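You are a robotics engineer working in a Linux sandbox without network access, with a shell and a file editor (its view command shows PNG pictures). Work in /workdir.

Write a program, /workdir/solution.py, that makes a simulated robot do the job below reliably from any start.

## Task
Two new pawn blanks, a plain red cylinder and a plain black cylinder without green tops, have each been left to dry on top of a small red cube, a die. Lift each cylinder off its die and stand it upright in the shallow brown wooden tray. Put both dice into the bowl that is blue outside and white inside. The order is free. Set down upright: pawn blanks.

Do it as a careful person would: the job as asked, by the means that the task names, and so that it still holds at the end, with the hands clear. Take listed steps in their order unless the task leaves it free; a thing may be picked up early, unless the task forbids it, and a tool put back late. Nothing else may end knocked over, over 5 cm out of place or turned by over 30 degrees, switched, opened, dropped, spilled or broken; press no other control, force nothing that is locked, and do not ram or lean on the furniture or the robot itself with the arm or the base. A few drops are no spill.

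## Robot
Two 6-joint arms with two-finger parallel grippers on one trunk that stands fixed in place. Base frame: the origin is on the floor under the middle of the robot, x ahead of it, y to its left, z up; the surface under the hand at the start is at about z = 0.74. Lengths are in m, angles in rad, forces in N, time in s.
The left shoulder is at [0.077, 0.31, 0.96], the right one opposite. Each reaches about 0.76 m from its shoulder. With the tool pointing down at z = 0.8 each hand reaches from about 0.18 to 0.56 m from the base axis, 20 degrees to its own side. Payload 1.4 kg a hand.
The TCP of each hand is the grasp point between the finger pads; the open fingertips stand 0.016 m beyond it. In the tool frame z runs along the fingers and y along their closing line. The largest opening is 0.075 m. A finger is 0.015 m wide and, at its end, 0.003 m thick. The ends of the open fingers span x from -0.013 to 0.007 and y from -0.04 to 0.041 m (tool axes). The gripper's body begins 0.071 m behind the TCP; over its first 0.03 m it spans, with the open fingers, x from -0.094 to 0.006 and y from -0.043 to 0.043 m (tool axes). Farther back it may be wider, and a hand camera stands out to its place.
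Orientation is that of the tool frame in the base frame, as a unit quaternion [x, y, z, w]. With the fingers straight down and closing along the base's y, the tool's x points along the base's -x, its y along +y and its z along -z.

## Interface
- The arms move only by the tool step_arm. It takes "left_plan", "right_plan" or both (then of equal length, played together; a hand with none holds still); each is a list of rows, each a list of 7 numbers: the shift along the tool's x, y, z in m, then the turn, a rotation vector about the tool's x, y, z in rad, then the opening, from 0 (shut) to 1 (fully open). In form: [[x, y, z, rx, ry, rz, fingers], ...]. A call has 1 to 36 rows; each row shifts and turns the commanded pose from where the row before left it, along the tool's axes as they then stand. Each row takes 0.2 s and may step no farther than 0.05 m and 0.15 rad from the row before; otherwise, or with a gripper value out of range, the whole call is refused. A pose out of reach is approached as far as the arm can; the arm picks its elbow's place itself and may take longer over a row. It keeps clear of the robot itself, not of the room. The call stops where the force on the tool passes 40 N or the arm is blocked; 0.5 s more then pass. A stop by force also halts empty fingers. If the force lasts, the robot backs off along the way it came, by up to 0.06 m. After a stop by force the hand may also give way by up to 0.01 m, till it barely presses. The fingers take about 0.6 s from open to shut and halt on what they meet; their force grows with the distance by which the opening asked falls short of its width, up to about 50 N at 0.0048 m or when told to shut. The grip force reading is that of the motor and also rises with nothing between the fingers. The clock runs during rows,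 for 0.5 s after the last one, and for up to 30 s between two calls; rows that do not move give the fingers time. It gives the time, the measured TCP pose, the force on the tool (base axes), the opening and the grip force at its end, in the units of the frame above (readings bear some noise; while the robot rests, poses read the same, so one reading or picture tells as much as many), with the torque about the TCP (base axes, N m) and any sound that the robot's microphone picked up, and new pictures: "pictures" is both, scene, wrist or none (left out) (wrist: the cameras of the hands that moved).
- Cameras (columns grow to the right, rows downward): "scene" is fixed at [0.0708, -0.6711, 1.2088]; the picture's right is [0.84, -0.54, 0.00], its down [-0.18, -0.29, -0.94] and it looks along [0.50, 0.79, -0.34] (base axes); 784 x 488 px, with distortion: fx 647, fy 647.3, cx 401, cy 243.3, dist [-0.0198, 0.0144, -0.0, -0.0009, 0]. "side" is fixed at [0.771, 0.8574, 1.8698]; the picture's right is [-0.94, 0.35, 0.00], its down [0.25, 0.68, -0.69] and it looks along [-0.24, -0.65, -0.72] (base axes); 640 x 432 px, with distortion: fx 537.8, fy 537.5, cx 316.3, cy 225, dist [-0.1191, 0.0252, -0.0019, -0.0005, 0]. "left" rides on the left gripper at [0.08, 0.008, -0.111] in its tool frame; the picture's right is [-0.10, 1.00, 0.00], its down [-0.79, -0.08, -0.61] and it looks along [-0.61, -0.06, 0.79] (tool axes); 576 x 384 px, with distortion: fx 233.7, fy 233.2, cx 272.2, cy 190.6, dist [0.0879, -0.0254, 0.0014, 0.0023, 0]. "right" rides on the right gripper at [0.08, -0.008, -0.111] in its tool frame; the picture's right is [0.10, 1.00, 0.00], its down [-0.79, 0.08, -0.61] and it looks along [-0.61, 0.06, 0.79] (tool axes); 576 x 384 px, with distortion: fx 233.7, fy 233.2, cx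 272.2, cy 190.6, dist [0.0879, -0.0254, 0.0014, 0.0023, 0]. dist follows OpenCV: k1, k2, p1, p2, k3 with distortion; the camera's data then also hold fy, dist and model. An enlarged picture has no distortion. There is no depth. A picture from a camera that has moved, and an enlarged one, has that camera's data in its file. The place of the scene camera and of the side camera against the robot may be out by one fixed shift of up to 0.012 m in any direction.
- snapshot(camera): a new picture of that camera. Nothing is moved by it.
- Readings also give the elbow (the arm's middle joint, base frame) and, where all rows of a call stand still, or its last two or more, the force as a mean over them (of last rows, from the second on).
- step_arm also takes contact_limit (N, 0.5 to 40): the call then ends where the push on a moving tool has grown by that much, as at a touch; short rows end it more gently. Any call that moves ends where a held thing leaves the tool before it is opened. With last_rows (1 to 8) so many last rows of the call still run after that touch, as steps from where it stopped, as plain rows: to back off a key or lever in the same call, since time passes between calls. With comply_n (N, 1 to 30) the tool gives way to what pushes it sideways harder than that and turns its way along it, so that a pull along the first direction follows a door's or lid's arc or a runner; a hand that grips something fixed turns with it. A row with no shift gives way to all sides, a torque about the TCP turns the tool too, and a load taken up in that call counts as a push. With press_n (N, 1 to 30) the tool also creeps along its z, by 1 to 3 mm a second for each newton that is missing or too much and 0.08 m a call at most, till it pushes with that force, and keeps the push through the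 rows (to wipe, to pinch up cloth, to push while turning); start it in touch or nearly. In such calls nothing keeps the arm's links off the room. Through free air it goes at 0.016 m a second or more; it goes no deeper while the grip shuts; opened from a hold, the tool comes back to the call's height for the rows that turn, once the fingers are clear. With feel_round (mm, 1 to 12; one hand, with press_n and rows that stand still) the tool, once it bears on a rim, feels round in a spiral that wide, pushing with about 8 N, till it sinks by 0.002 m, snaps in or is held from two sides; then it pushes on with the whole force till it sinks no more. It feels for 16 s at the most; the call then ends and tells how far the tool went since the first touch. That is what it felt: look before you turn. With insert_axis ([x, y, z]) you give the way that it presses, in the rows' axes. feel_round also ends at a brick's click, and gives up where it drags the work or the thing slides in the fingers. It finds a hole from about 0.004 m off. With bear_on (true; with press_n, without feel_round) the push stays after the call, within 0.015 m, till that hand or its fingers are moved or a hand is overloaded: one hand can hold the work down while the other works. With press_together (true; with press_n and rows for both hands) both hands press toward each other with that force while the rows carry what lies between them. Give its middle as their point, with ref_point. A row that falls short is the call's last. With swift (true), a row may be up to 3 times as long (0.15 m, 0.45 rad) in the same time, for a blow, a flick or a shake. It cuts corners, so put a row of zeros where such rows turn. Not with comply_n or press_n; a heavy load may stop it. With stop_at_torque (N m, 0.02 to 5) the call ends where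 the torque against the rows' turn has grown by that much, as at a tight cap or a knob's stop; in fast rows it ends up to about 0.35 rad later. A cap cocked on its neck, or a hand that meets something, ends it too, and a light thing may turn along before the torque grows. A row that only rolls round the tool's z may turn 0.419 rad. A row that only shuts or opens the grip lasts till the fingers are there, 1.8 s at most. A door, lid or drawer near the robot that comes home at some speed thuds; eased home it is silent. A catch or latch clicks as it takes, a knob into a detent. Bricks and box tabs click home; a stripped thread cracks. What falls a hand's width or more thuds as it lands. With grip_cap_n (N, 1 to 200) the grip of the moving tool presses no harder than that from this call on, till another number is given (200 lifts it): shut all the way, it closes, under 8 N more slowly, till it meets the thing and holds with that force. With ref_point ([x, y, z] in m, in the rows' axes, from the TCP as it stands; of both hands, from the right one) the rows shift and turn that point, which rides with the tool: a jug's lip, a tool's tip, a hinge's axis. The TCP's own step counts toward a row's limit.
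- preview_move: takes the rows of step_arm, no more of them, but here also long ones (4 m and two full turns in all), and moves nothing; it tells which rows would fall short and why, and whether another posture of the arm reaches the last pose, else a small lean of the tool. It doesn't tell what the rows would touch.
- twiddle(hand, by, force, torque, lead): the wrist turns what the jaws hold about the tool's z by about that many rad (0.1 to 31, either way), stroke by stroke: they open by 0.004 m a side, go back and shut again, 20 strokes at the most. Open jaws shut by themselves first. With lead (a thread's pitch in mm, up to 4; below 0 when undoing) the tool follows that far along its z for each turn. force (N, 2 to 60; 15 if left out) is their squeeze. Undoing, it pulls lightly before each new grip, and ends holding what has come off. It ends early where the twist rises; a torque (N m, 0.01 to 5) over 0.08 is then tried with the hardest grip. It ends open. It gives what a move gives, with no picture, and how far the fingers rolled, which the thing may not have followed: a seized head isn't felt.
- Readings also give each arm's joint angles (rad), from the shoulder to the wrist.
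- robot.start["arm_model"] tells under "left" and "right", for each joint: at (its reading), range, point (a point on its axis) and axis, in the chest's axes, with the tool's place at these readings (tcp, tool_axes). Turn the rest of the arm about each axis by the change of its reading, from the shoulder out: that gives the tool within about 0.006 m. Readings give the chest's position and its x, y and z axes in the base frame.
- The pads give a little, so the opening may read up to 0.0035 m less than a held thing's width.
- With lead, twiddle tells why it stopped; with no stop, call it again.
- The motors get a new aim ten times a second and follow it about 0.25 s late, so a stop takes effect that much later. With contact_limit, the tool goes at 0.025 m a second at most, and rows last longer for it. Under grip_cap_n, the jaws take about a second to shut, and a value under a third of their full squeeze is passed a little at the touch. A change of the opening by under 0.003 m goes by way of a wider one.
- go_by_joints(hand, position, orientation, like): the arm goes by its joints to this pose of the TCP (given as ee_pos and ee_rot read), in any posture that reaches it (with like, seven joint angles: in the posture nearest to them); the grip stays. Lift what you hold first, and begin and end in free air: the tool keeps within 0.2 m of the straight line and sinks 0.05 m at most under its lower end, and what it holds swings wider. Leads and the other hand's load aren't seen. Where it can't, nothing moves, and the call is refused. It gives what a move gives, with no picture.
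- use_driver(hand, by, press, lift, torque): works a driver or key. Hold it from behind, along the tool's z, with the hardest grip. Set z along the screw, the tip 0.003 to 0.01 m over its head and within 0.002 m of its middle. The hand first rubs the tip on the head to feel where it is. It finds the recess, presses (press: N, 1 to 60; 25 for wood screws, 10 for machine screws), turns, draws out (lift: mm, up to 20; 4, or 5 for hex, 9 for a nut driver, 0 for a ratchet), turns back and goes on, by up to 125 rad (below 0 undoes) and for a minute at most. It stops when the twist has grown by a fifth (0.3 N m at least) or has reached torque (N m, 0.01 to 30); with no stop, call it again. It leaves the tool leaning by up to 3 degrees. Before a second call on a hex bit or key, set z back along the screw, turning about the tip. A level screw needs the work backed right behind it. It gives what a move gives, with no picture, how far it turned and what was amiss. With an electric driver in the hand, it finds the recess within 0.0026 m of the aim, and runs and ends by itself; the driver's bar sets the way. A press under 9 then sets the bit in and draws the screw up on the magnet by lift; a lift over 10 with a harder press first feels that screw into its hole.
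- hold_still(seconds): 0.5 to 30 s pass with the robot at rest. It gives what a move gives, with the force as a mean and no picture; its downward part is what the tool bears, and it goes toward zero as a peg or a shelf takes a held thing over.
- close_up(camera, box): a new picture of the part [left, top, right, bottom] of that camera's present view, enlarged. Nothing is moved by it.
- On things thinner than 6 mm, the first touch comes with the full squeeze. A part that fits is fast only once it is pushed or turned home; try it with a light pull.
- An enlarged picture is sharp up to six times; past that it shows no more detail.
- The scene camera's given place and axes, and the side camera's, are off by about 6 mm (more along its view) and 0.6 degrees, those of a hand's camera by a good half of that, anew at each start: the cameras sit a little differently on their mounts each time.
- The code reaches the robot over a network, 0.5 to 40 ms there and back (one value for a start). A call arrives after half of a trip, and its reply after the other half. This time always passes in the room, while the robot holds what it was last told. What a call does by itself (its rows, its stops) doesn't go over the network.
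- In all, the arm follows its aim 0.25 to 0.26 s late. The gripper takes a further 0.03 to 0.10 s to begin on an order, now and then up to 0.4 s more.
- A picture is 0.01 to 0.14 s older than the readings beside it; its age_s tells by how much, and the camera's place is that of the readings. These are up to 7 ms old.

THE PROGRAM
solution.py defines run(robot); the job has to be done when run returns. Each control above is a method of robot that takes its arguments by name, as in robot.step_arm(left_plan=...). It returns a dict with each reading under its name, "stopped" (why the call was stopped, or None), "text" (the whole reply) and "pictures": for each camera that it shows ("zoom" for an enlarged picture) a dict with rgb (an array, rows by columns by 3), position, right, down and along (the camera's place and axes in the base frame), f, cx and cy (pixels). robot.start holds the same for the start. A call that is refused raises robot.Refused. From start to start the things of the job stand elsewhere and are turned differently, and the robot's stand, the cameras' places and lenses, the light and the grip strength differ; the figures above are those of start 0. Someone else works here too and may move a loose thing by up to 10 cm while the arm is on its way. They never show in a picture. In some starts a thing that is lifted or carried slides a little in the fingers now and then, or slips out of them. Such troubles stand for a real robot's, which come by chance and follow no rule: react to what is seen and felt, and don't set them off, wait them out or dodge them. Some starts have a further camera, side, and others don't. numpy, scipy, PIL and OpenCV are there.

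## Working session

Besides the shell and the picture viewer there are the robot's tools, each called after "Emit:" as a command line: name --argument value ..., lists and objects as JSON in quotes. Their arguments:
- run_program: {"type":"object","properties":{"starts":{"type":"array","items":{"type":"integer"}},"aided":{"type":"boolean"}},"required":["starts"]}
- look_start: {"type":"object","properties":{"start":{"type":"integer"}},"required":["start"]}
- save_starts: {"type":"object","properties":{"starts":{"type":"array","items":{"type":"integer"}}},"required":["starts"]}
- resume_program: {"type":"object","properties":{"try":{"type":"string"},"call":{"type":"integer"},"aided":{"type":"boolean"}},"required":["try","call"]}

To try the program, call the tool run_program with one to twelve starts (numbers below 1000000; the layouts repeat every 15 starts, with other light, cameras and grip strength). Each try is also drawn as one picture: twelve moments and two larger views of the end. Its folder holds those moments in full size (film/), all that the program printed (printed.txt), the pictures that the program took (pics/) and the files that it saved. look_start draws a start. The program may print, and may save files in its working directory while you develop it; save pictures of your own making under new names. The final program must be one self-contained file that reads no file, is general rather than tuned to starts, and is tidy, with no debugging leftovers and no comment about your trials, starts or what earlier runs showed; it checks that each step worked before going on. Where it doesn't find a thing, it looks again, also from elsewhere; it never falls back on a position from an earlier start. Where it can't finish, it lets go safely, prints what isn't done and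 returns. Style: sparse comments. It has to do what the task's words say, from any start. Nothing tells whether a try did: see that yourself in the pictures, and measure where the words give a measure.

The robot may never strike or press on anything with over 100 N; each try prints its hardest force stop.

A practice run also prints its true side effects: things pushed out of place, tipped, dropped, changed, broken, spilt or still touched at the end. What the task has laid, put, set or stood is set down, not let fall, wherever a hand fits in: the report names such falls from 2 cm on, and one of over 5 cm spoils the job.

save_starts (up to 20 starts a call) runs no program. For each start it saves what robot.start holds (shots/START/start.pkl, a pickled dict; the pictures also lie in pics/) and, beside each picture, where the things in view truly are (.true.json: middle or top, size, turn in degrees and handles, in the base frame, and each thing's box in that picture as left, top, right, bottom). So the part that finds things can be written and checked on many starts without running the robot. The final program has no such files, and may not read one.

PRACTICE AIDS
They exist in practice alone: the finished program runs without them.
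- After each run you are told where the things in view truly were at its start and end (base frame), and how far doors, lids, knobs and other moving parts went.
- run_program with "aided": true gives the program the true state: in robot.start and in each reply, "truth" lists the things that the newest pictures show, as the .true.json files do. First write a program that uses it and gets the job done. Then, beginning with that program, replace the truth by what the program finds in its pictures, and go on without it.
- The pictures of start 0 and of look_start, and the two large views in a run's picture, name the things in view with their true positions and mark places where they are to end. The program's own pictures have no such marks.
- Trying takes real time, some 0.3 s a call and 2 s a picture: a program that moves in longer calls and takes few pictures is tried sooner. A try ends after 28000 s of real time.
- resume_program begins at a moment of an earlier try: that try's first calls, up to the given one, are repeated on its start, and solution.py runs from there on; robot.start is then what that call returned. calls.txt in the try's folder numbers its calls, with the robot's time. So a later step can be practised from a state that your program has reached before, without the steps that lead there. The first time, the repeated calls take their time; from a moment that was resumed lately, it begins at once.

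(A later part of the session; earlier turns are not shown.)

```bash
cd /workdir && cat parts/c_view.py parts/d_fit.py
```

```text
def ramp(value, low, high):
    return np.clip((value - low) / (high - low), 0, 1)


def hull(points):
    return cv2.convexHull(points.astype(np.float32), returnPoints=False)[:, 0]


class View:
    """A picture with its camera, and its colours measured against the table's."""

    def __init__(self, name, picture, arm=None, whole=None):
        self.name, self.arm = name, arm
        self.rgb = cv2.GaussianBlur(picture["rgb"].astype(np.float32), (0, 0), 0.8)
        self.size = np.array(self.rgb.shape[1::-1])
        self.place, self.axes = camera_of(picture)
        self.focal = np.array([picture["f"], picture.get("fy", picture["f"])])
        self.centre = np.array([picture["cx"], picture["cy"]])
        self.dist = np.array(picture.get("dist", np.zeros(5)), float)
        self.tool = arm.reading if arm else (self.place, np.eye(3))
        self.width = arm.width if arm else 0.0
        self.mount = arm.mount if arm else np.zeros(3)
        self.error, self.covariance = np.zeros(6), np.diag(np.array([0.008] * 3 + [0.6 * DEG] * 3) ** 2)
        if source := arm or whole:
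            self.error, self.covariance = source.error, source.covariance
        logs = np.log(self.rgb + 8)
        tones = np.dstack([logs[..., 0] - logs[..., 1], logs[..., 1] - logs[..., 2], logs.max(axis=2)])
        self.table = self.table_tone(tones) if whole is None else whole.table
        warm, yellow, light = np.moveaxis(tones - self.table.astype(np.float32), 2, 0)
        light = np.exp(light)
        wood = ramp(warm, -0.11, -0.06) * ramp(warm, 0.5, 0.36) * ramp(yellow, -0.22, -0.12) * ramp(light, 0.22, 0.32)
        red = ramp(warm, 0.4, 0.7)
        black = ramp(light, 0.3, 0.2) * (1 - red)
        blue = ramp(yellow, -0.45, -0.65) * ramp(warm, -0.2, -0.35)
        white = ramp(yellow, -0.1, -0.19) * ramp(warm, -0.03, -0.09) * ramp(light, 0.35, 0.5)
        other = (1 - wood) * ramp(light, 0.75, 0.55) * (1 - blue)
        reddish = 0.65 * ramp(warm, 0.07, 0.22) + 0.35 * red
        self.cues = {
            "red": np.maximum(reddish, 0.7 * other) * (1 - black * ramp(warm, 0.3, 0.15)),
            "black": np.maximum(black, 0.7 * other * ramp(warm, 0.3, 0.1)),
            "tray": ramp(warm, 0.02, 0.12) * ramp(warm, 0.6, 0.4) * ramp(light, 0.2, 0.3) * ramp(yellow, -0.35, -0.25),
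            "bowl": np.maximum(blue, white),
            "white": white * ramp(yellow, -0.55, -0.38),
        }
        self.masks = {"red": red > 0.5, "reddish": warm > 0.18, "black": black > 0.5, "blue": blue > 0.5, "wood": wood > 0.5}
        self.hand = self.hidden()

    def learn(self, error, covariance):
        self.error, self.covariance = error, covariance
        if self.arm:
            self.arm.error, self.arm.covariance = error, covariance

    def cue(self, name, scale):
        """The red cue comes with the pips of a die closed over."""
        if name != "red":
            return self.cues[name]
        radius = min(int(0.0017 * scale + 0.5), 12)
        if radius not in self.cues:
            self.cues[radius] = cv2.morphologyEx(self.cues[name].astype(np.float32), cv2.MORPH_CLOSE, disc(radius))
        return self.cues[radius]

    def table_tone(self, tones):
        pixels = self.pixels(TABLE_GRID)
        pixels = pixels[self.inside(pixels)].astype(int)
        found = tones[pixels[:, 1], pixels[:, 0]]
        found = found[(np.abs(found[:, 0] - 0.17) < 0.15) & (np.abs(found[:, 1] - 0.32) < 0.2) & (found[:, 2] > 4.4)]
        if len(found) < 20:
            return np.array([0.17, 0.29, 5.3])
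        found = found[found[:, 0] < np.percentile(found[:, 0], 25) + 0.05]
        return np.median(found, axis=0)

    def camera(self, error=None):
        error = self.error if error is None else error
        tcp, axes = self.tool
        spin = turn(error[3:])
        return tcp + error[:3] + spin @ (self.place + axes @ self.mount - tcp), self.axes @ spin.T

    def flat(self, points, error=None):
        place, axes = self.camera(error)
        seen = (np.atleast_2d(points) - place) @ axes.T
        return seen[:, :2] / np.maximum(seen[:, 2:], 0.005)

    def distort(self, flat):
        k1, k2, p1, p2, _ = self.dist
        x, y = flat.T
        r = np.minimum(x * x + y * y, 2.5)
        gain = 1 + k1 * r + k2 * r * r
        bent = np.stack([x * gain + 2 * p1 * x * y + p2 * (r + 2 * x * x), y * gain + p1 * (r + 2 * y * y) + 2 * p2 * x * y], 1)
        return bent * self.focal + self.centre

    def pixels(self, points, error=None):
        return self.distort(self.flat(points, error))

    def rays(self, pixels):
        pixels = np.atleast_2d(pixels)
        flat = (pixels - self.centre) / self.focal
        for _ in range(8):
            flat = flat + (pixels - self.distort(flat)) / self.focal
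        return np.c_[flat, np.ones(len(flat))] @ self.camera()[1]

    def on_plane(self, pixels, height):
        place, rays = self.camera()[0], self.rays(pixels)
        return place + rays * ((height - place[2]) / np.minimum(rays[:, 2], -0.02))[:, None]

    def scale(self, point):
        place, axes = self.camera()
        return self.focal[0] / max((point - place) @ axes[2], 0.02)

    def inside(self, pixels, margin=2):
        return ((pixels >= margin) & (pixels <= self.size - 1 - margin)).all(axis=-1)

    def from_tool(self, points):
        tcp, axes = self.tool
        return tcp + self.error[:3] + np.asarray(points) @ (turn(self.error[3:]) @ axes).T

    def silhouette(self, points, error=None):
        flat = self.flat(points, error)
        corners = flat[hull(flat)]
        steps = np.linspace(0, 1, 6, endpoint=False)[:, None, None]
        line = (corners + steps * (np.roll(corners, -1, 0) - corners)).swapaxes(0, 1).reshape(-1, 2)
        mask = np.zeros(self.rgb.shape[:2], np.uint8)
        cv2.fillPoly(mask, [np.clip(self.distort(line) * 8, -8e4, 8e4).round().astype(np.int32)], 1, shift=3)
        return mask > 0

    def hidden(self):
        """Pixels that the hand itself covers."""
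        mask = np.zeros(self.rgb.shape[:2], bool)
        if self.arm:
            for side in (-1, 1):
                for pair in zip(FINGER, FINGER[1:]):
                    box = [(x, side * (self.width / 2 + y), z) for z, front, back, thick in pair
                           for x in (front, back + 0.001) for y in (-0.0005, thick + 0.0015)]
                    mask |= self.silhouette(self.from_tool(box))
            mask |= self.silhouette(self.from_tool([(x, y, z) for x in (-0.094, 0.012) for y in (-0.06, 0.06) for z in (-0.055, -0.11)]))
        return mask

    def fingertips(self):
        """Where the two fingertips show, or None if the background hides one."""
        found = []
        for side in (-1, 1):
            tip = FINGERTIP * [1, side, 1] + [0, side * self.width / 2, 0]
            here, ahead = self.pixels(self.from_tool([tip, tip + [0.0008, 0, 0.0006]]))
            span = np.arange(-110, 111) / 10
            across = (ahead - here) @ [[0, 1], [-1, 0]]
            grid = here - span[:, None, None] * (ahead - here) + span[None, :, None] * across
            light = sample(self.rgb.max(axis=2), grid)
            dim, bright = np.percentile(light, [2, 60])
            dark = light < (dim + bright) / 2
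            count, labels, stats, _ = cv2.connectedComponentsWithStats(dark.astype(np.uint8))
            if count < 2 or not self.inside(grid).all():
                return None
            best = 1 + np.argmax(stats[1:, 4])
            top = stats[best, 1]
            if not 0 < top < 180 or top + stats[best, 3] < len(span):
                return None
            near, far = (np.nonzero(labels[top + depth] == best)[0] for depth in (12, 35))
            if not (15 < len(near) < 50 and len(near) <= len(far) < 75) or near[0] == 0 or near[-1] == len(span) - 1:
                return None
            found.append((tip, here - span[top] * (ahead - here) + span[near].mean() * across))
        return found

    def calibrate(self):
        """Find how the hand camera sits on its mount, from the open fingertips."""
        found = self.fingertips()
        if found:
            tips, pixels = map(np.array, zip(*found))

            def misses(mount):
                self.mount = mount
                return (self.pixels(self.from_tool(tips)) - pixels).ravel() / self.scale(self.from_tool(tips[0]))

            result = least_squares(lambda mount: 1000 * misses(mount), np.zeros(3))
            if np.abs(result.fun).max() < 0.6 and np.linalg.norm(result.x) < 0.025:
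                self.arm.mount, self.arm.calibrated = result.x, True


def sample(image, pixels):
    pixels = pixels.astype(np.float32)
    return cv2.remap(image.astype(np.float32, copy=False), pixels[..., 0], pixels[..., 1], cv2.INTER_LINEAR, borderMode=cv2.BORDER_REPLICATE)


def rings(profile, count=48):
    angles = np.linspace(0, 2 * np.pi, count, endpoint=False)
    return np.array([(r * np.cos(a), r * np.sin(a), z) for r, z in profile for a in angles])


def subdivide(line, count):
    steps = np.arange((len(line) - 1) * count + 1) / count
    return np.stack([np.interp(steps, np.arange(len(line)), column) for column in np.transpose(line)], 1)


def rounded_box(half, radius):
    ball = rings([(radius * np.cos(a), radius * np.sin(a)) for a in np.array([-90, -55, -20, 20, 55, 90]) * DEG], 12)
    ball = ball @ about(2, 15 * DEG)
    return ball + np.sign(ball.round(9)) * (np.array(half) - radius)


DIE_POINTS = rounded_box([DIE / 2] * 3, 0.0017)
PAWN_POINTS = rings([(PAWN_RADIUS, -PAWN_LENGTH / 2), (PAWN_RADIUS, PAWN_LENGTH / 2)])
TRAY_POINTS = rounded_box([*TRAY_HALF, TRAY_HEIGHT / 2], 0.003) + [0, 0, TRAY_HEIGHT / 2]
BOWL_POINTS, BOWL_RIM = rings(BOWL_OUTSIDE), rings(BOWL_OUTSIDE[-1:], 90)
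BOWL_FLOOR = rings([(0.028, 0.012), (0.028, 0.024)])
BOWL_WALL = subdivide(np.array(BOWL_INSIDE), 5)


class Thing:
    """kind: tray, bowl, die, or a pawn that is stacked, standing or lying; pose: x, y, yaw; base: what it rests on."""

    def __init__(self, kind, pose, colour="red", base=TABLE):
        self.kind, self.colour, self.base = kind, colour, base
        self.pose = np.array(pose, float)
        self.small = kind not in ("tray", "bowl")
        self.quality, self.doubt = 0.0, 0.005
        self.sighting = None

    @property
    def foot(self):
        return np.array([self.pose[0], self.pose[1], self.base])

    @property
    def pawn(self):
        return self.small and self.kind != "die"

    def __str__(self):
        return f"{self.colour} pawn blank" if self.pawn else self.kind

    def gap(self, point):
        return np.linalg.norm(self.pose[:2] - point[:2])

    def near(self, known):
        return known is not None and known.gap(self.pose) < 0.018 + 1.5 * known.doubt

    def local(self, points):
        return (points - self.foot) @ about(2, self.pose[2])

    def holds(self, point):
        """Whether this tray or bowl has the point within its walls."""
        if self.kind == "bowl":
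            return self.gap(point) < 0.05
        return bool((np.abs(self.local(point)[:2]) < TRAY_HALF - TRAY_WALL).all())

    def distance(self, points):
        """From each point to the thing's surface; what lies under an overhang counts as touching."""
        local = self.local(points)
        radius, height = np.hypot(local[:, 0], local[:, 1]), local[:, 2]
        if self.kind == "bowl":
            gaps = np.hypot(np.maximum(radius - BOWL_RADIUS, 0), np.maximum(height - BOWL_HEIGHT, 0))
            inner = radius < BOWL_WALL[-1, 0]
            radius, height = radius[inner], height[inner]
            gaps[inner] = np.hypot(radius[:, None] - BOWL_WALL[3:, 0], height[:, None] - BOWL_WALL[3:, 1]).min(axis=1)
            gaps[inner] *= np.sign(height - np.interp(radius, *BOWL_WALL.T))
            return gaps
        if self.kind == "tray":
            out = np.abs(local[:, :2]) - TRAY_HALF + TRAY_WALL / 2
            aside = np.abs(np.linalg.norm(np.maximum(out, 0), axis=1) + np.minimum(out.max(axis=1), 0)) - TRAY_WALL / 2
            over = height - TRAY_HEIGHT
        elif self.kind == "lying":
            aside, over = np.abs(local[:, 0]) - PAWN_LENGTH / 2, np.hypot(local[:, 1], height - PAWN_RADIUS) - PAWN_RADIUS
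        else:
            aside = radius - (PAWN_RADIUS if self.kind == "standing" else 0.0105)
            over = height - {"die": DIE, "standing": PAWN_LENGTH, "stacked": DIE + PAWN_LENGTH}[self.kind]
        return np.hypot(np.maximum(aside, 0), np.maximum(over, 0)) + np.minimum(np.maximum(aside, over), 0)

    def parts(self):
        """Convex parts in the thing's own frame, each with the colour cue that shows it."""
        die = (DIE_POINTS + [0, 0, DIE / 2], "red")
        return {
            "tray": [(TRAY_POINTS, "tray")],
            "bowl": [(BOWL_RIM, "white")],
            "die": [die],
            "stacked": [(PAWN_POINTS + [0, 0, DIE + PAWN_LENGTH / 2], self.colour), die],
            "standing": [(PAWN_POINTS + [0, 0, PAWN_LENGTH / 2], self.colour)],
            "lying": [(PAWN_POINTS[:, ::-1] + [0, 0, PAWN_RADIUS], self.colour)],
        }[self.kind]

    def placed(self, points, pose=None):
        x, y, yaw = self.pose if pose is None else pose
        return points @ about(2, yaw).T + [x, y, self.base]

    def points(self):
        return self.placed(BOWL_POINTS if self.kind == "bowl" else np.vstack([points for points, _ in self.parts()]))


def outline(view, points, world, error, count):
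    """Evenly spread points on a convex part's silhouette, with their pixels and outward normals."""
    flat = view.flat(world, error)
    order = hull(flat)
    after = np.roll(order, -1)
    lengths = np.linalg.norm(flat[after] - flat[order], axis=1) + 1e-12
    ends = np.cumsum(lengths)
    along = (np.arange(count) + 0.5) / count * ends[-1]
    edge = np.searchsorted(ends, along)
    share = (1 - (ends[edge] - along) / lengths[edge])[:, None]
    first, second = order[edge], after[edge]
    spots = world[first] + share * (world[second] - world[first])
    pixels = view.pixels(spots, error)
    tangents = view.pixels(spots + 0.01 * (world[second] - world[first]), error) - pixels
    normals = tangents[:, ::-1] * [1, -1] / (np.linalg.norm(tangents, axis=1, keepdims=True) + 1e-12)
    normals *= np.sign(((pixels - pixels.mean(axis=0)) * normals).sum(axis=1, keepdims=True))
    return points[first] + share * (points[second] - points[first]), pixels, normals


def edge_offsets(view, cue, pixels, normals, reach, gloss):
    """How far out along each normal the thing ends, and how clearly.

    Glossy sides mirror the table, so the sharp step of the edge may lie up to gloss beyond the end of the cue.
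    """
    reach, gloss = 2 * int(reach), 2 * int(gloss) + 4
    steps = np.arange(-reach - gloss, reach + 7) / 2
    line = pixels[:, None] + steps[None, :, None] * normals[:, None]
    shown, colours = sample(cue, line), sample(view.rgb, line)
    at = np.arange(gloss, gloss + 2 * reach + 1)
    inside = np.max([shown[:, at - back] for back in range(2, gloss + 1, 2)], axis=0)
    drop = inside - (shown[:, at + 2] + shown[:, at + 4] + shown[:, at + 6]) / 3
    change = np.linalg.norm(colours[:, at + 2] - colours[:, at - 2], axis=2)
    best = np.argmax(drop * change * (1 - 0.45 * (steps[at] / (reach / 2 + 1)) ** 2), axis=1)
    change *= np.abs(np.arange(len(at)) - best[:, None]) <= 3
    change = np.maximum(change - 0.6 * change.max(axis=1, keepdims=True), 0) + 1e-9 * (at == at[best][:, None])
    return change @ steps[at] / change.sum(axis=1), drop[np.arange(len(best)), best]


def disc(radius):
    return cv2.getStructuringElement(cv2.MORPH_ELLIPSE, (2 * int(radius) + 1,) * 2)


GLOSS = {"red": 0.002, "black": 0.0018, "tray": 0.001, "white": 0.0}


def fit(view, parts, place, start, mean, prior, reach, slop):
    """Fit place(points, x) to the picture's edges; x ends with the camera's error.

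    Returns x, its covariance and the share of the visible outline that lies on an edge.
    """
    scale = view.scale(place(parts[0][0], start).mean(axis=0))
    noise = np.hypot(0.4, slop * scale)
    # One more unknown goes in front: how far blur moves all edges inward.
    x, mean = np.r_[BLUR, start], np.r_[BLUR, mean]
    stiffness = np.linalg.inv(block_diag(np.hypot(0.3, slop * scale / 2) ** 2, prior))
    for wide in [w for w in reach * 0.7 ** np.arange(12) if w > 3 + noise] + [3 + noise] * 3:
        found, covered, total = [], view.hand, 0
        for points, cue in parts:
            world = place(points, x[1:])
            spots, pixels, normals = outline(view, points, world, x[-6:], 90)
            column, row = np.clip(pixels + 1.5 * normals, 0, view.size - 1).round().astype(int).T
            free = view.inside(pixels, 4) & ~covered[row, column]
            if len(parts) > 1 and not found:
                covered = covered | view.silhouette(world, x[-6:])
                if cue == parts[1][1]:
                    free &= ~view.silhouette(place(parts[1][0], x[1:]), x[-6:])[row, column]
            offsets, clear = edge_offsets(view, view.cue(cue, scale), pixels, normals, wide, GLOSS[cue] * scale)
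            keep = free & (clear > 0.3)
            total += free.sum()
            found.append((spots[keep], pixels[keep] + offsets[keep, None] * normals[keep], normals[keep]))
        spots, edges, normals = (np.vstack(column) for column in zip(*found))
        if len(spots) < 10:
            return start, prior, 0.0

        def misses(x):
            return ((view.pixels(place(spots, x[1:]), x[-6:]) - edges) * normals).sum(axis=1) - x[0]

        miss = misses(x)
        slope = np.stack([(misses(x + 1e-5 * unit) - miss) / 1e-5 for unit in np.eye(len(x))], 1)
        step, spread = np.zeros(len(x)), max(noise, wide / 3 - 0.65)
        for _ in range(3):
            weights = 1 / (1 + ((miss + slope @ step) / (1.5 * spread)) ** 2) / (8 * spread**2)
            covariance = np.linalg.inv(stiffness + slope.T @ (weights[:, None] * slope))
            step = covariance @ (stiffness @ (mean - x) - slope.T @ (weights * miss))
        x = x + step
    return x[1:], covariance[1:, 1:], np.exp(-0.5 * (misses(x) / (0.3 + 1.5 * noise)) ** 2).sum() / max(total, 45)
```

```bash
cd /workdir && cat parts/e_world.py parts/f_plan.py
```

```text
def blobs(view, mask, height, smallest, largest):
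    """Patches of the mask that lie in the work area and have a fitting size in square metres."""
    count, labels, stats, middles = cv2.connectedComponentsWithStats(mask.astype(np.uint8))
    for label in np.nonzero(stats[1:, 4] >= 8)[0] + 1:
        spot = view.on_plane(middles[label], height)[0]
        if 0.15 < spot[0] < 0.88 and abs(spot[1]) < 0.5 and smallest < stats[label, 4] / view.scale(spot) ** 2 < largest:
            yield labels == label, middles[label], spot


def centroid(mask):
    moments = cv2.moments(mask.astype(np.uint8))
    return np.array([moments["m10"], moments["m01"]]) / max(moments["m00"], 1)


def grown(mask, radius):
    return cv2.dilate(mask.astype(np.uint8), disc(radius)) > 0


def share(mask, region):
    return (mask & region).sum() / max(region.sum(), 1)


class World:
    """Where the tray, the bowl, the pawn blanks and the loose dice were last seen, and where the table is bare."""

    def __init__(self):
        self.tray = self.bowl = self.held = None
        self.pieces = []
        self.bare = np.zeros(len(TABLE_GRID), bool)

    @property
    def things(self):
        return [thing for thing in (self.tray, self.bowl, *self.pieces) if thing]

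    def floor(self, point):
        if self.tray and self.tray.holds(point):
            return TABLE + TRAY_FLOOR
        if self.bowl and self.bowl.holds(point):
            return TABLE + np.interp(self.bowl.gap(point) + DIE / 2, *BOWL_WALL.T)
        return TABLE

    def survey(self, view):
        pixels = view.pixels(TABLE_GRID)
        self.bare |= view.inside(pixels) & (sample(view.masks["wood"] & ~view.hand, pixels[None])[0] > 0.5)

    def is_free(self, spot):
        return self.bare[np.linalg.norm(TABLE_GRID - spot, axis=1) < 0.06].mean() > 0.97 and room(self.things, spot[None] + 0.02 * UP) > 0.055

    def in_place(self, piece):
        container = self.tray if piece.pawn else self.bowl
        return piece.kind in ("standing", "die") and container is not None and container.holds(piece.foot)

    def match(self, view, thing, reach, known=None):
        """Fit the thing from its present pose; known is where it was seen before, if it has stayed there."""
        anchored = thing.near(known)
        mean = np.r_[known.pose[:2] if anchored else thing.pose[:2], thing.pose[2], view.error]
        prior = np.zeros((9, 9))
        prior[:3, :3] = np.diag([known.doubt if anchored else 0.05] * 2 + [1e-4 if thing.kind in ("standing", "bowl") else 0.6]) ** 2
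        prior[3:, 3:] = view.covariance
        x, covariance, met = fit(view, thing.parts(), lambda points, x: thing.placed(points, x[:3]),
                                 np.r_[thing.pose, view.error], mean, prior, reach, 0.00015 if thing.small else 0.0007)
        strain = (x - mean)[3:] @ np.linalg.solve(view.covariance, (x - mean)[3:])
        thing.pose, thing.sighting = x[:3], (x[3:], covariance[3:, 3:])
        thing.doubt = np.clip(np.sqrt(covariance[0, 0] + covariance[1, 1]), 0.005, 0.02)
        thing.quality = met * np.exp(-max(strain - 6, 0) / 40)
        return self.match(view, thing, reach, known) if thing.near(known) and not anchored else thing

    def container_guesses(self, view, kind):
        height = TABLE + (0.013 if kind == "tray" else 0.055)
        mask = cv2.morphologyEx(((view.cues[kind] > 0.6) & ~view.hand).astype(np.uint8), cv2.MORPH_OPEN, disc(1))
        for blob, _, _ in blobs(view, mask, height, 0.0015, 0.035):
            rim = np.argwhere(blob & grown(~blob, 1))[:, ::-1]
            (x, y), sides, angle = cv2.minAreaRect(view.on_plane(rim, height)[:, :2].astype(np.float32))
            if kind == "tray":
                yield from ((x, y, (angle + 90 * (sides[0] < sides[1]) + extra) * DEG) for extra in (0, 35, -35, 90))
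            elif share(view.masks["blue"], blob) > 0.01:
                yield x, y, 0
        if kind == "bowl":
            for _, _, spot in blobs(view, view.masks["blue"] & ~view.hand, height, 0.0008, 0.012):
                away = (spot - view.camera()[0])[:2]
                yield *(spot[:2] + 0.045 * away / np.linalg.norm(away)), 0

    def find_container(self, view, kind):
        known = getattr(self, kind)
        own = (view.cues[kind] > 0.15) | view.masks["red"] | view.masks["black"]
        telling = view.cues[kind] > 0.6 if kind == "tray" else view.masks["blue"]
        fits = []
        for pose in [*([known.pose] if known else []), *self.container_guesses(view, kind)]:
            thing = Thing(kind, pose)
            self.match(view, thing, min(0.03 * view.scale(thing.foot), 50), known)
            whole = view.silhouette(thing.points(), thing.sighting[0])
            body, ring = whole & ~view.hand, grown(whole, 6) & ~grown(whole, 2) & ~view.hand
            thing.quality *= min(1, 1.15 * share(own, body)) ** 2 * min(1, 1.15 * share(~telling, ring)) ** 2
            shown = share(body, whole) * view.inside(view.pixels(thing.points())).mean()
            stayed = bool(known) and known.gap(thing.foot) < 0.015 + known.doubt and (
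                kind == "bowl" or abs(wrap(thing.pose[2] - known.pose[2], np.pi)) < 12 * DEG)
            sure = thing.quality > 0.6 and shown > 0.7
            if (sure and stayed) or share(telling, body) > 0.01 and (sure or stayed and thing.quality > 0.45 and shown > 0.5):
                fits.append((thing.quality + 0.12 * stayed, thing))
        if not fits:
            return None
        best = max(fits, key=lambda option: option[0])[1]
        view.learn(*best.sighting)
        for piece in self.pieces:
            if known and known.holds(piece.foot):
                change = wrap(best.pose[2] - known.pose[2], np.pi) if kind == "tray" else 0.0
                piece.pose = np.r_[best.pose[:2] + (about(2, change) @ (piece.foot - known.foot))[:2], piece.pose[2] + change]
        setattr(self, kind, best)
        return best

    def bowl_mouth(self, view):
        return view.silhouette(self.bowl.placed(rings(BOWL_INSIDE[-1:]))) & ~view.hand

    def bowl_floor_shown(self, view):
        floor = self.bowl.placed(BOWL_FLOOR)
        return view.inside(view.pixels(floor)).all() * share(self.bowl_mouth(view), view.silhouette(floor))

    def count_dice(self, view):
        """Enter the dice in the bowl by their red area, since they may touch; the rim may hide known ones."""
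        red = cv2.morphologyEx(view.masks["reddish"].astype(np.uint8), cv2.MORPH_CLOSE, disc(0.002 * view.scale(self.bowl.foot)))
        red = (red > 0) & ~grown(~self.bowl_mouth(view), 0.003 * view.scale(self.bowl.foot))
        base = TABLE + BOWL_INSIDE[0][1]
        spot = view.on_plane(centroid(red), base + DIE / 2)[0] if red.any() else self.bowl.foot
        single = np.mean([view.silhouette(Thing("die", [*spot[:2], yaw * DEG], base=base).points()).sum() for yaw in (0, 30, 60)])
        dice = [Thing("die", [*spot[:2], 0], base=base) for least in (0.35, 1.12) if red.sum() > least * single]
        others = [piece for piece in self.pieces if not self.bowl.holds(piece.foot)]
        if len(others) + len(dice) < len(self.pieces) and self.bowl_floor_shown(view) < 0.97:
            return []
        self.pieces = others + dice
        return dice

    def guesses(self, view, colour, blob, middle):
        """Each way a piece could make this patch of colour."""
        options = [(kind, colour) for kind in ("stacked", "standing", "lying")]
        for kind, shade in options + ([("die", "red"), ("stacked", "black")] if colour == "red" else []):
            for yaw in {"standing": (0,), "lying": range(0, 180, 20)}.get(kind, (0, 30, 60)):
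                thing = Thing(kind, [0, 0, yaw * DEG], shade)
                points = np.vstack([points for points, cue in thing.parts() if cue == colour])
                height = (points[:, 2].min() + points[:, 2].max()) / 2
                for _ in range(2):
                    thing.pose[:2] = view.on_plane(middle, thing.base + height)[0, :2]
                    thing.base = self.floor(thing.foot)
                shown = view.silhouette(thing.placed(points)) & ~view.hand
                overlap = (shown & blob).sum() / (shown | blob).sum()
                if overlap > 0.35 and (kind != "stacked" or thing.base == TABLE):
                    yield overlap, thing

    def find_pieces(self, view, around=None):
        """The pieces that show outside the bowl."""
        found = []
        hidden = view.hand | (self.bowl_mouth(view) if self.bowl else False)
        for colour in ("red", "black"):
            for blob, middle, spot in blobs(view, view.masks[colour] & ~hidden, TABLE + 0.018, 0.00005, 0.0014):
                if spot[0] > 0.78 or around and around.gap(spot) > 0.045:
                    continue
                blob = cv2.morphologyEx(blob.astype(np.uint8), cv2.MORPH_CLOSE, disc(min(0.002 * view.scale(spot), 12))) > 0
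                tried = []
                for _, thing in sorted(self.guesses(view, colour, blob, centroid(blob)), key=lambda guess: -guess[0]):
                    if tried.count((thing.kind, thing.colour)) < (2 if thing.kind == "lying" else 3):
                        tried.append((thing.kind, thing.colour))
                        found.append(self.judge(view, thing))
        chosen = []
        for thing in sorted(found, key=lambda thing: -thing.quality):
            body = view.silhouette(thing.points(), thing.sighting[0])
            if thing.quality > 0.42 and all(share(taken, body) < 0.4 and share(body, taken) < 0.4 for _, taken in chosen):
                chosen.append((thing, body))
        return [thing for thing, _ in chosen]

    def judge(self, view, thing):
        """Fit a guess, and rate it by its edges, its colours and the plain ground around it."""
        known, scale = self.same_as(thing), view.scale(thing.foot)
        self.match(view, thing, max(0.0035 * scale, 3), known)
        body = np.zeros_like(view.hand)
        for points, colour in thing.parts():
            part = view.silhouette(thing.placed(points), thing.sighting[0]) & ~body
            own = view.masks["reddish" if body.any() else colour]
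            body |= part
            thing.quality *= min(1, 1.8 * share(own, part & ~view.hand))
            thing.quality *= (1 - share(view.masks["black" if colour == "red" else "red"] & ~own, part & ~view.hand)) ** 0.5
        ring = grown(body, min(0.003 * scale + 2, 15)) & ~grown(body, 0.0004 * scale + 1) & ~view.hand
        thing.quality *= (1 - share(view.masks["red"] | view.masks["black"], ring)) ** 2
        thing.quality *= min(1, 0.25 + share(view.masks["wood"], ring))
        thing.quality *= 1.0 if known else 0.96
        return thing

    def same_as(self, thing):
        """The known piece that a sighting shows unchanged, if there is one."""
        like = [piece for piece in self.pieces
                if (piece.kind, piece.colour) == (thing.kind, thing.colour) and piece.gap(thing.foot) < 0.025]
        return min(like, key=lambda piece: piece.gap(thing.foot), default=None)

    def note(self, thing, taken=()):
        """Enter a sighting, in place of what it contradicts; returns the piece as it is now kept."""
        if thing.pawn:
            known = next((piece for piece in self.pieces if piece.pawn and piece.colour == thing.colour), None)
            if known in taken or self.held and self.held.pawn and self.held.colour == thing.colour:
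                return None
        else:
            dice = [piece for piece in self.pieces if piece.kind == "die" and piece not in taken]
            known = min(dice, key=lambda piece: piece.gap(thing.foot), default=None)
            if self.dice() < 2 and (known is None or known.gap(thing.foot) > 0.02):
                known = None
            elif known is None or known.gap(thing.foot) > 0.14:
                return None
        if known is None:
            self.pieces.append(known := thing)
        vars(known).update(vars(thing))
        if known.kind == "stacked" and self.dice() > 2:
            self.pieces.remove(min((piece for piece in self.pieces if piece.kind == "die"), key=lambda die: die.gap(known.foot), default=known))
        return known

    def dice(self):
        return sum(piece.kind in ("die", "stacked") for piece in (*self.pieces, self.held) if piece)

    def missing(self):
        colours = [piece.colour for piece in (*self.pieces, self.held) if piece and piece.pawn]
        return ([kind for kind in ("tray", "bowl") if getattr(self, kind) is None] + ["die"] * (2 - self.dice())
                + [f"{colour} pawn blank" for colour in ("red", "black") if colour not in colours])


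def hand_points(opening):
    fingers = [(x, side * (opening / 2 + y), z) for z, front, back, thick in subdivide(np.array(FINGER), 3)
               for x in np.linspace(front, back, 4) for y in (0, thick) for side in (-1, 1)]
    body = [(x, y, z) for x in (-0.094, -0.04, 0.007) for y in np.linspace(-0.043, 0.043, 5) for z in (-0.071, -0.085, -0.1)]
    bracket = [(x, y, -0.107) for x in (0.025, 0.045, 0.065) for y in (-0.025, 0, 0.025)]
    camera = [(0.087 + 0.02 * np.cos(a), y, -0.12 + 0.02 * np.sin(a)) for a in np.arange(8) * np.pi / 4 for y in (-0.025, 0, 0.025)]
    return np.array(fingers + body + bracket + camera)


HAND = {opening: hand_points(opening) for opening in (0.046, 0.036, RELEASE_OPENING)}


def room(things, points):
    return min((thing.distance(points).min() for thing in things), default=1.0)


def awkwardness(arm, position, axes, hand, things):
    """What it costs to have the hand in this pose: nothing with ample reach and clearance, unless it has failed there."""
    spare = arm.spare(position, axes)
    if spare < LEAST_SPARE:
        return np.inf
    points = position + hand @ axes.T
    gaps = [(points[hand[:, 2] < -0.03, 2].min() - TABLE, 16), (np.maximum(points[:, 0] - TRUNK_FRONT, points[:, 2] - TRUNK_TOP).min(), 16)]
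    gaps += [(thing.distance(points).min(), 4 if thing.kind == "die" else 16) for thing in things if thing.gap(position) < 0.26]
    if min(gaps)[0] < -0.002:
        return np.inf
    failures = sum(np.linalg.norm((place - position)[:2]) < 0.03 and np.trace(frame.T @ axes) > 2.85 for place, frame in arm.failures)
    return sum(weight * max(1 - gap / 0.02, 0) ** 3 for gap, weight in gaps) + 1.5 * max(1 - spare / 0.025, 0) + 4 * failures


def cheapest(options, extra):
    """The best of the options, each a cost and details; extra(*details) adds to the cost."""
    best = np.inf, None
    for cost, *details in sorted(options, key=lambda option: option[0]):
        if cost >= best[0]:
            break
        cost += extra(*details)
        if cost < best[0]:
            best = cost, details
    return best


def grasp_pose(piece, heading, tilt):
    """The fingertips on either side of the piece, a little above what it rests on."""
    axes = tool_axes(heading, tilt)
    upright = piece.kind in ("stacked", "standing")
    position = piece.foot - axes @ ((-0.002, 0, 0.006) if upright else (-0.001, 0, 0.011))
    if piece.kind == "lying" and abs(wrap(heading - piece.pose[2], np.pi)) < 45 * DEG:
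        position -= 0.004 * level(heading)
    tips = {"stacked": DIE + 0.007, "standing": 0.007, "lying": 0.0035, "die": 0.004}[piece.kind]
    position[2] = piece.base + tips - min(axes[2] @ (x, 0, 0.016) for x in (-0.006, 0.006))
    return position, axes


class Grip:
    """How a piece sits in a hand: its middle and its axes in the tool frame."""

    def __init__(self, arm, piece, position, axes):
        self.arm, self.piece = arm, piece
        self.shape = PAWN_POINTS if piece.pawn else DIE_POINTS
        heading = attitude(axes)[0]
        height = {"stacked": DIE + PAWN_LENGTH / 2, "standing": PAWN_LENGTH / 2, "lying": PAWN_RADIUS, "die": DIE / 2}[piece.kind]
        self.middle = (piece.foot + height * UP - position) @ axes * [1, 0, 1]
        self.by_ends = piece.kind == "lying" and abs(wrap(heading - piece.pose[2], np.pi)) > 45 * DEG
        own = np.eye(3) if piece.kind != "lying" else about(0 if self.by_ends else 1, np.pi / 2)
        self.axes = axes.T @ about(2, heading) @ own
        self.width = PAWN_LENGTH if self.by_ends else 2 * PAWN_RADIUS if piece.pawn else DIE

    @property
    def points(self):
        return self.shape @ self.axes.T + self.middle

    @property
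    def upright(self):
        """The tool's tilt at which the piece stands upright."""
        return wrap(np.arctan2(self.axes[0, 2], self.axes[2, 2]), np.pi)

    @property
    def opening(self):
        return 0.046 if self.by_ends else RELEASE_OPENING

    def holding(self):
        return self.width - 0.0045 < self.arm.width < self.width + 0.0025

    def resting(self, spot, heading, tilt):
        """The tool's pose with the piece set down on the spot."""
        axes = tool_axes(heading, tilt)
        position = spot - axes @ self.middle
        position[2] = spot[2] - (self.points @ axes[2]).min()
        return position, axes


def plan_release(world, grip, ground, kind):
    """Cost and (spot, heading, tilt) for leaving the held piece as kind on the ground: tray, bowl or table."""
    arm, container = grip.arm, getattr(world, ground, None)
    things = [thing for thing in world.things if thing is not grip.piece]
    others = [thing for thing in things if thing.small]
    if ground == "tray":
        spots = [((abs(u) - 0.031) ** 2 / 0.02**2 + (v / 0.018) ** 2, container.placed(np.array([u, v, TRAY_FLOOR])))
                 for u in (-0.042, -0.031, -0.016, 0, 0.016, 0.031, 0.042) for v in (-0.022, -0.012, 0, 0.012, 0.022)]
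    elif ground == "bowl":
        # Dice go to either side of the middle, and a finger may brush one that lies there already.
        frame, things = about(2, arm.links.bearing(container.foot)), [thing for thing in things if not thing.small]
        spots = [(drop / 0.003 + 3 * (drop > 0.017) + (v == 0), container.foot + frame @ (u, v, BOWL_INSIDE[0][1] + drop))
                 for u in np.arange(-0.02, 0.016, 0.005) for v in (-0.012, 0, 0.012) for drop in (0, 0.005, 0.01, 0.015, 0.022, 0.03)]
    else:
        spots = [(3 * np.linalg.norm([x - 0.38, y - 0.12 * arm.sign]), np.array([x, y, TABLE]))
                 for x in np.arange(0.32, 0.5, 0.03) for y in np.arange(-0.28, 0.29, 0.04) if world.is_free(np.array([x, y, TABLE]))]
    if kind == "standing":
        tilts = [] if grip.by_ends else [((lean / 5) ** 2, grip.upright + lean * DEG) for lean in (0, 3, -3, 6, -6, 10, -10, 14, -14)]
    elif kind == "lying" and not grip.by_ends:
        tilts = [(0, wrap(grip.upright + np.pi / 2, np.pi))]
    else:
        tilts = [(abs(wrap(tilt * DEG - grip.upright, np.pi / 2)), tilt * DEG) for tilt in range(18, 50, 3)] + [(0, grip.upright)]
    swings = {"table": np.arange(-100, 101, 20), "tray": np.arange(-45, 46, 15), "bowl": np.arange(-20, 21, 20)}[ground] * DEG
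    wanted = np.pi / 2 * grip.by_ends
    options = []
    for cost, spot in spots:
        # The far side is filled first, so that the hand need not reach over anything later.
        cost += 6 * (0.05 - (spot - container.foot) @ level(arm.links.bearing(spot))) if container else 0
        cost += sum(8 * max(1 - piece.distance(spot[None] + 0.01 * UP)[0] / 0.032, 0) ** 2 * (piece.pawn or piece.gap(spot) < 0.021) for piece in others)
        for swing in swings:
            turned = (abs(swing) - wanted) ** 2 * (4 if kind == "lying" else 0.3 if ground == "table" else 1.5)
            options += [(cost + turned + leaning, spot, arm.links.bearing(spot) + swing, tilt) for leaning, tilt in tilts]
    return cheapest(options, lambda *place: awkwardness(arm, *grip.resting(*place), HAND[grip.opening], things))


def plan_delivery(world, grip, aside=False):
    """Cost, ground, kind and place: where the piece belongs or, if the grip won't do for that, a spot to take it anew."""
    ways = [(0, "bowl", "die"), (60, "table", "die")]
    if grip.piece.pawn:
        ways = [(0, "tray", "standing"), (12, "table", "standing"), (24, "table", "lying")]
    best = np.inf, None, None, None
    for extra, ground, kind in ways[aside:]:
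        if extra < best[0]:
            cost, place = plan_release(world, grip, ground, kind)
            if cost + extra < best[0]:
                best = cost + extra, ground, kind, place
    return best


def plan_grasp(world, arms, piece):
    """Cost and (arm, heading, tilt, opening), with an eye to the delivery."""
    options, deliveries = [], {}
    for arm in arms:
        bearing = arm.links.bearing(piece.foot)
        if piece.kind in ("stacked", "standing"):
            headings = [(0, bearing + swing * DEG) for swing in range(-90, 91, 15)]
        else:
            headings = [((skew / 12) ** 2, piece.pose[2] + (quarter + skew) * DEG) for quarter in range(0, 360, 90) for skew in (-12, -6, 0, 6, 12)]
        for cost, heading in headings:
            swing = wrap(heading - bearing)
            cost += swing**2 + 0.4 * (arm is not arms[0]) + 4 * np.linalg.norm((piece.foot - arm.links.base)[:2])
            cost += 0.25 * wrap(heading - attitude(arm.pose[1])[0]) ** 2 * (len(arms) == 1)
            options += [(cost + ((tilt - 30) / 14) ** 2 + narrow, arm, bearing + swing, tilt * DEG, opening)
                        for tilt in range(18, 49, 3) for narrow, opening in ((0, 0.046), (0.8, 0.036)) if abs(swing) < 1.9]
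    things = [thing for thing in world.things if thing is not piece]

    def extra(arm, heading, tilt, opening):
        pose = grasp_pose(piece, heading, tilt)
        cost = awkwardness(arm, *pose, HAND[opening], things)
        grip = Grip(arm, piece, *pose)
        if cost == np.inf or opening < grip.width + 0.012:
            return np.inf
        key = arm, piece.pawn and tilt, grip.by_ends
        if key not in deliveries:
            deliveries[key] = plan_delivery(world, grip)[0]
        return cost + deliveries[key]

    return cheapest(options, extra)


def route(arm, position, axes, height):
    """Poses that lead straight up to the height and then across to the goal, or to the point above it."""
    (here, now), (heading, tilt) = arm.pose, attitude(axes)
    first = np.r_[here[:2], max(here[2], height), attitude(now)]
    last = np.r_[position[:2], max(position[2], height), heading, tilt]
    count = int(max(np.linalg.norm((last - first)[:3]) / 0.03, np.abs(last - first)[3:].max() / 0.14)) + 1
    return [arm.within_reach(way[:3], tool_axes(*way[3:])) for way in np.linspace(first, last, count + 1)]


def vantage(arm, point, heading, distance, wanted):
    """A pose that shows the point clear of the fingers, at a slant as near to the wanted one as the arm allows."""
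    options = []
    for slant in np.arange(16, 66, 3) * DEG:
        axes = tool_axes(heading, slant - 17 * DEG)
        position = point + distance * (np.cos(slant) * UP - np.sin(slant) * level(heading)) - axes @ arm.camera[0]
        position[2] = max(position[2], TRAVEL_HEIGHT)
        reached = position[0] > 0.25 and arm.spare(position, axes) > LEAST_SPARE
        options.append((abs(slant - wanted) - 2 * reached, position, axes))
    return min(options, key=lambda option: option[0])[1:]
```

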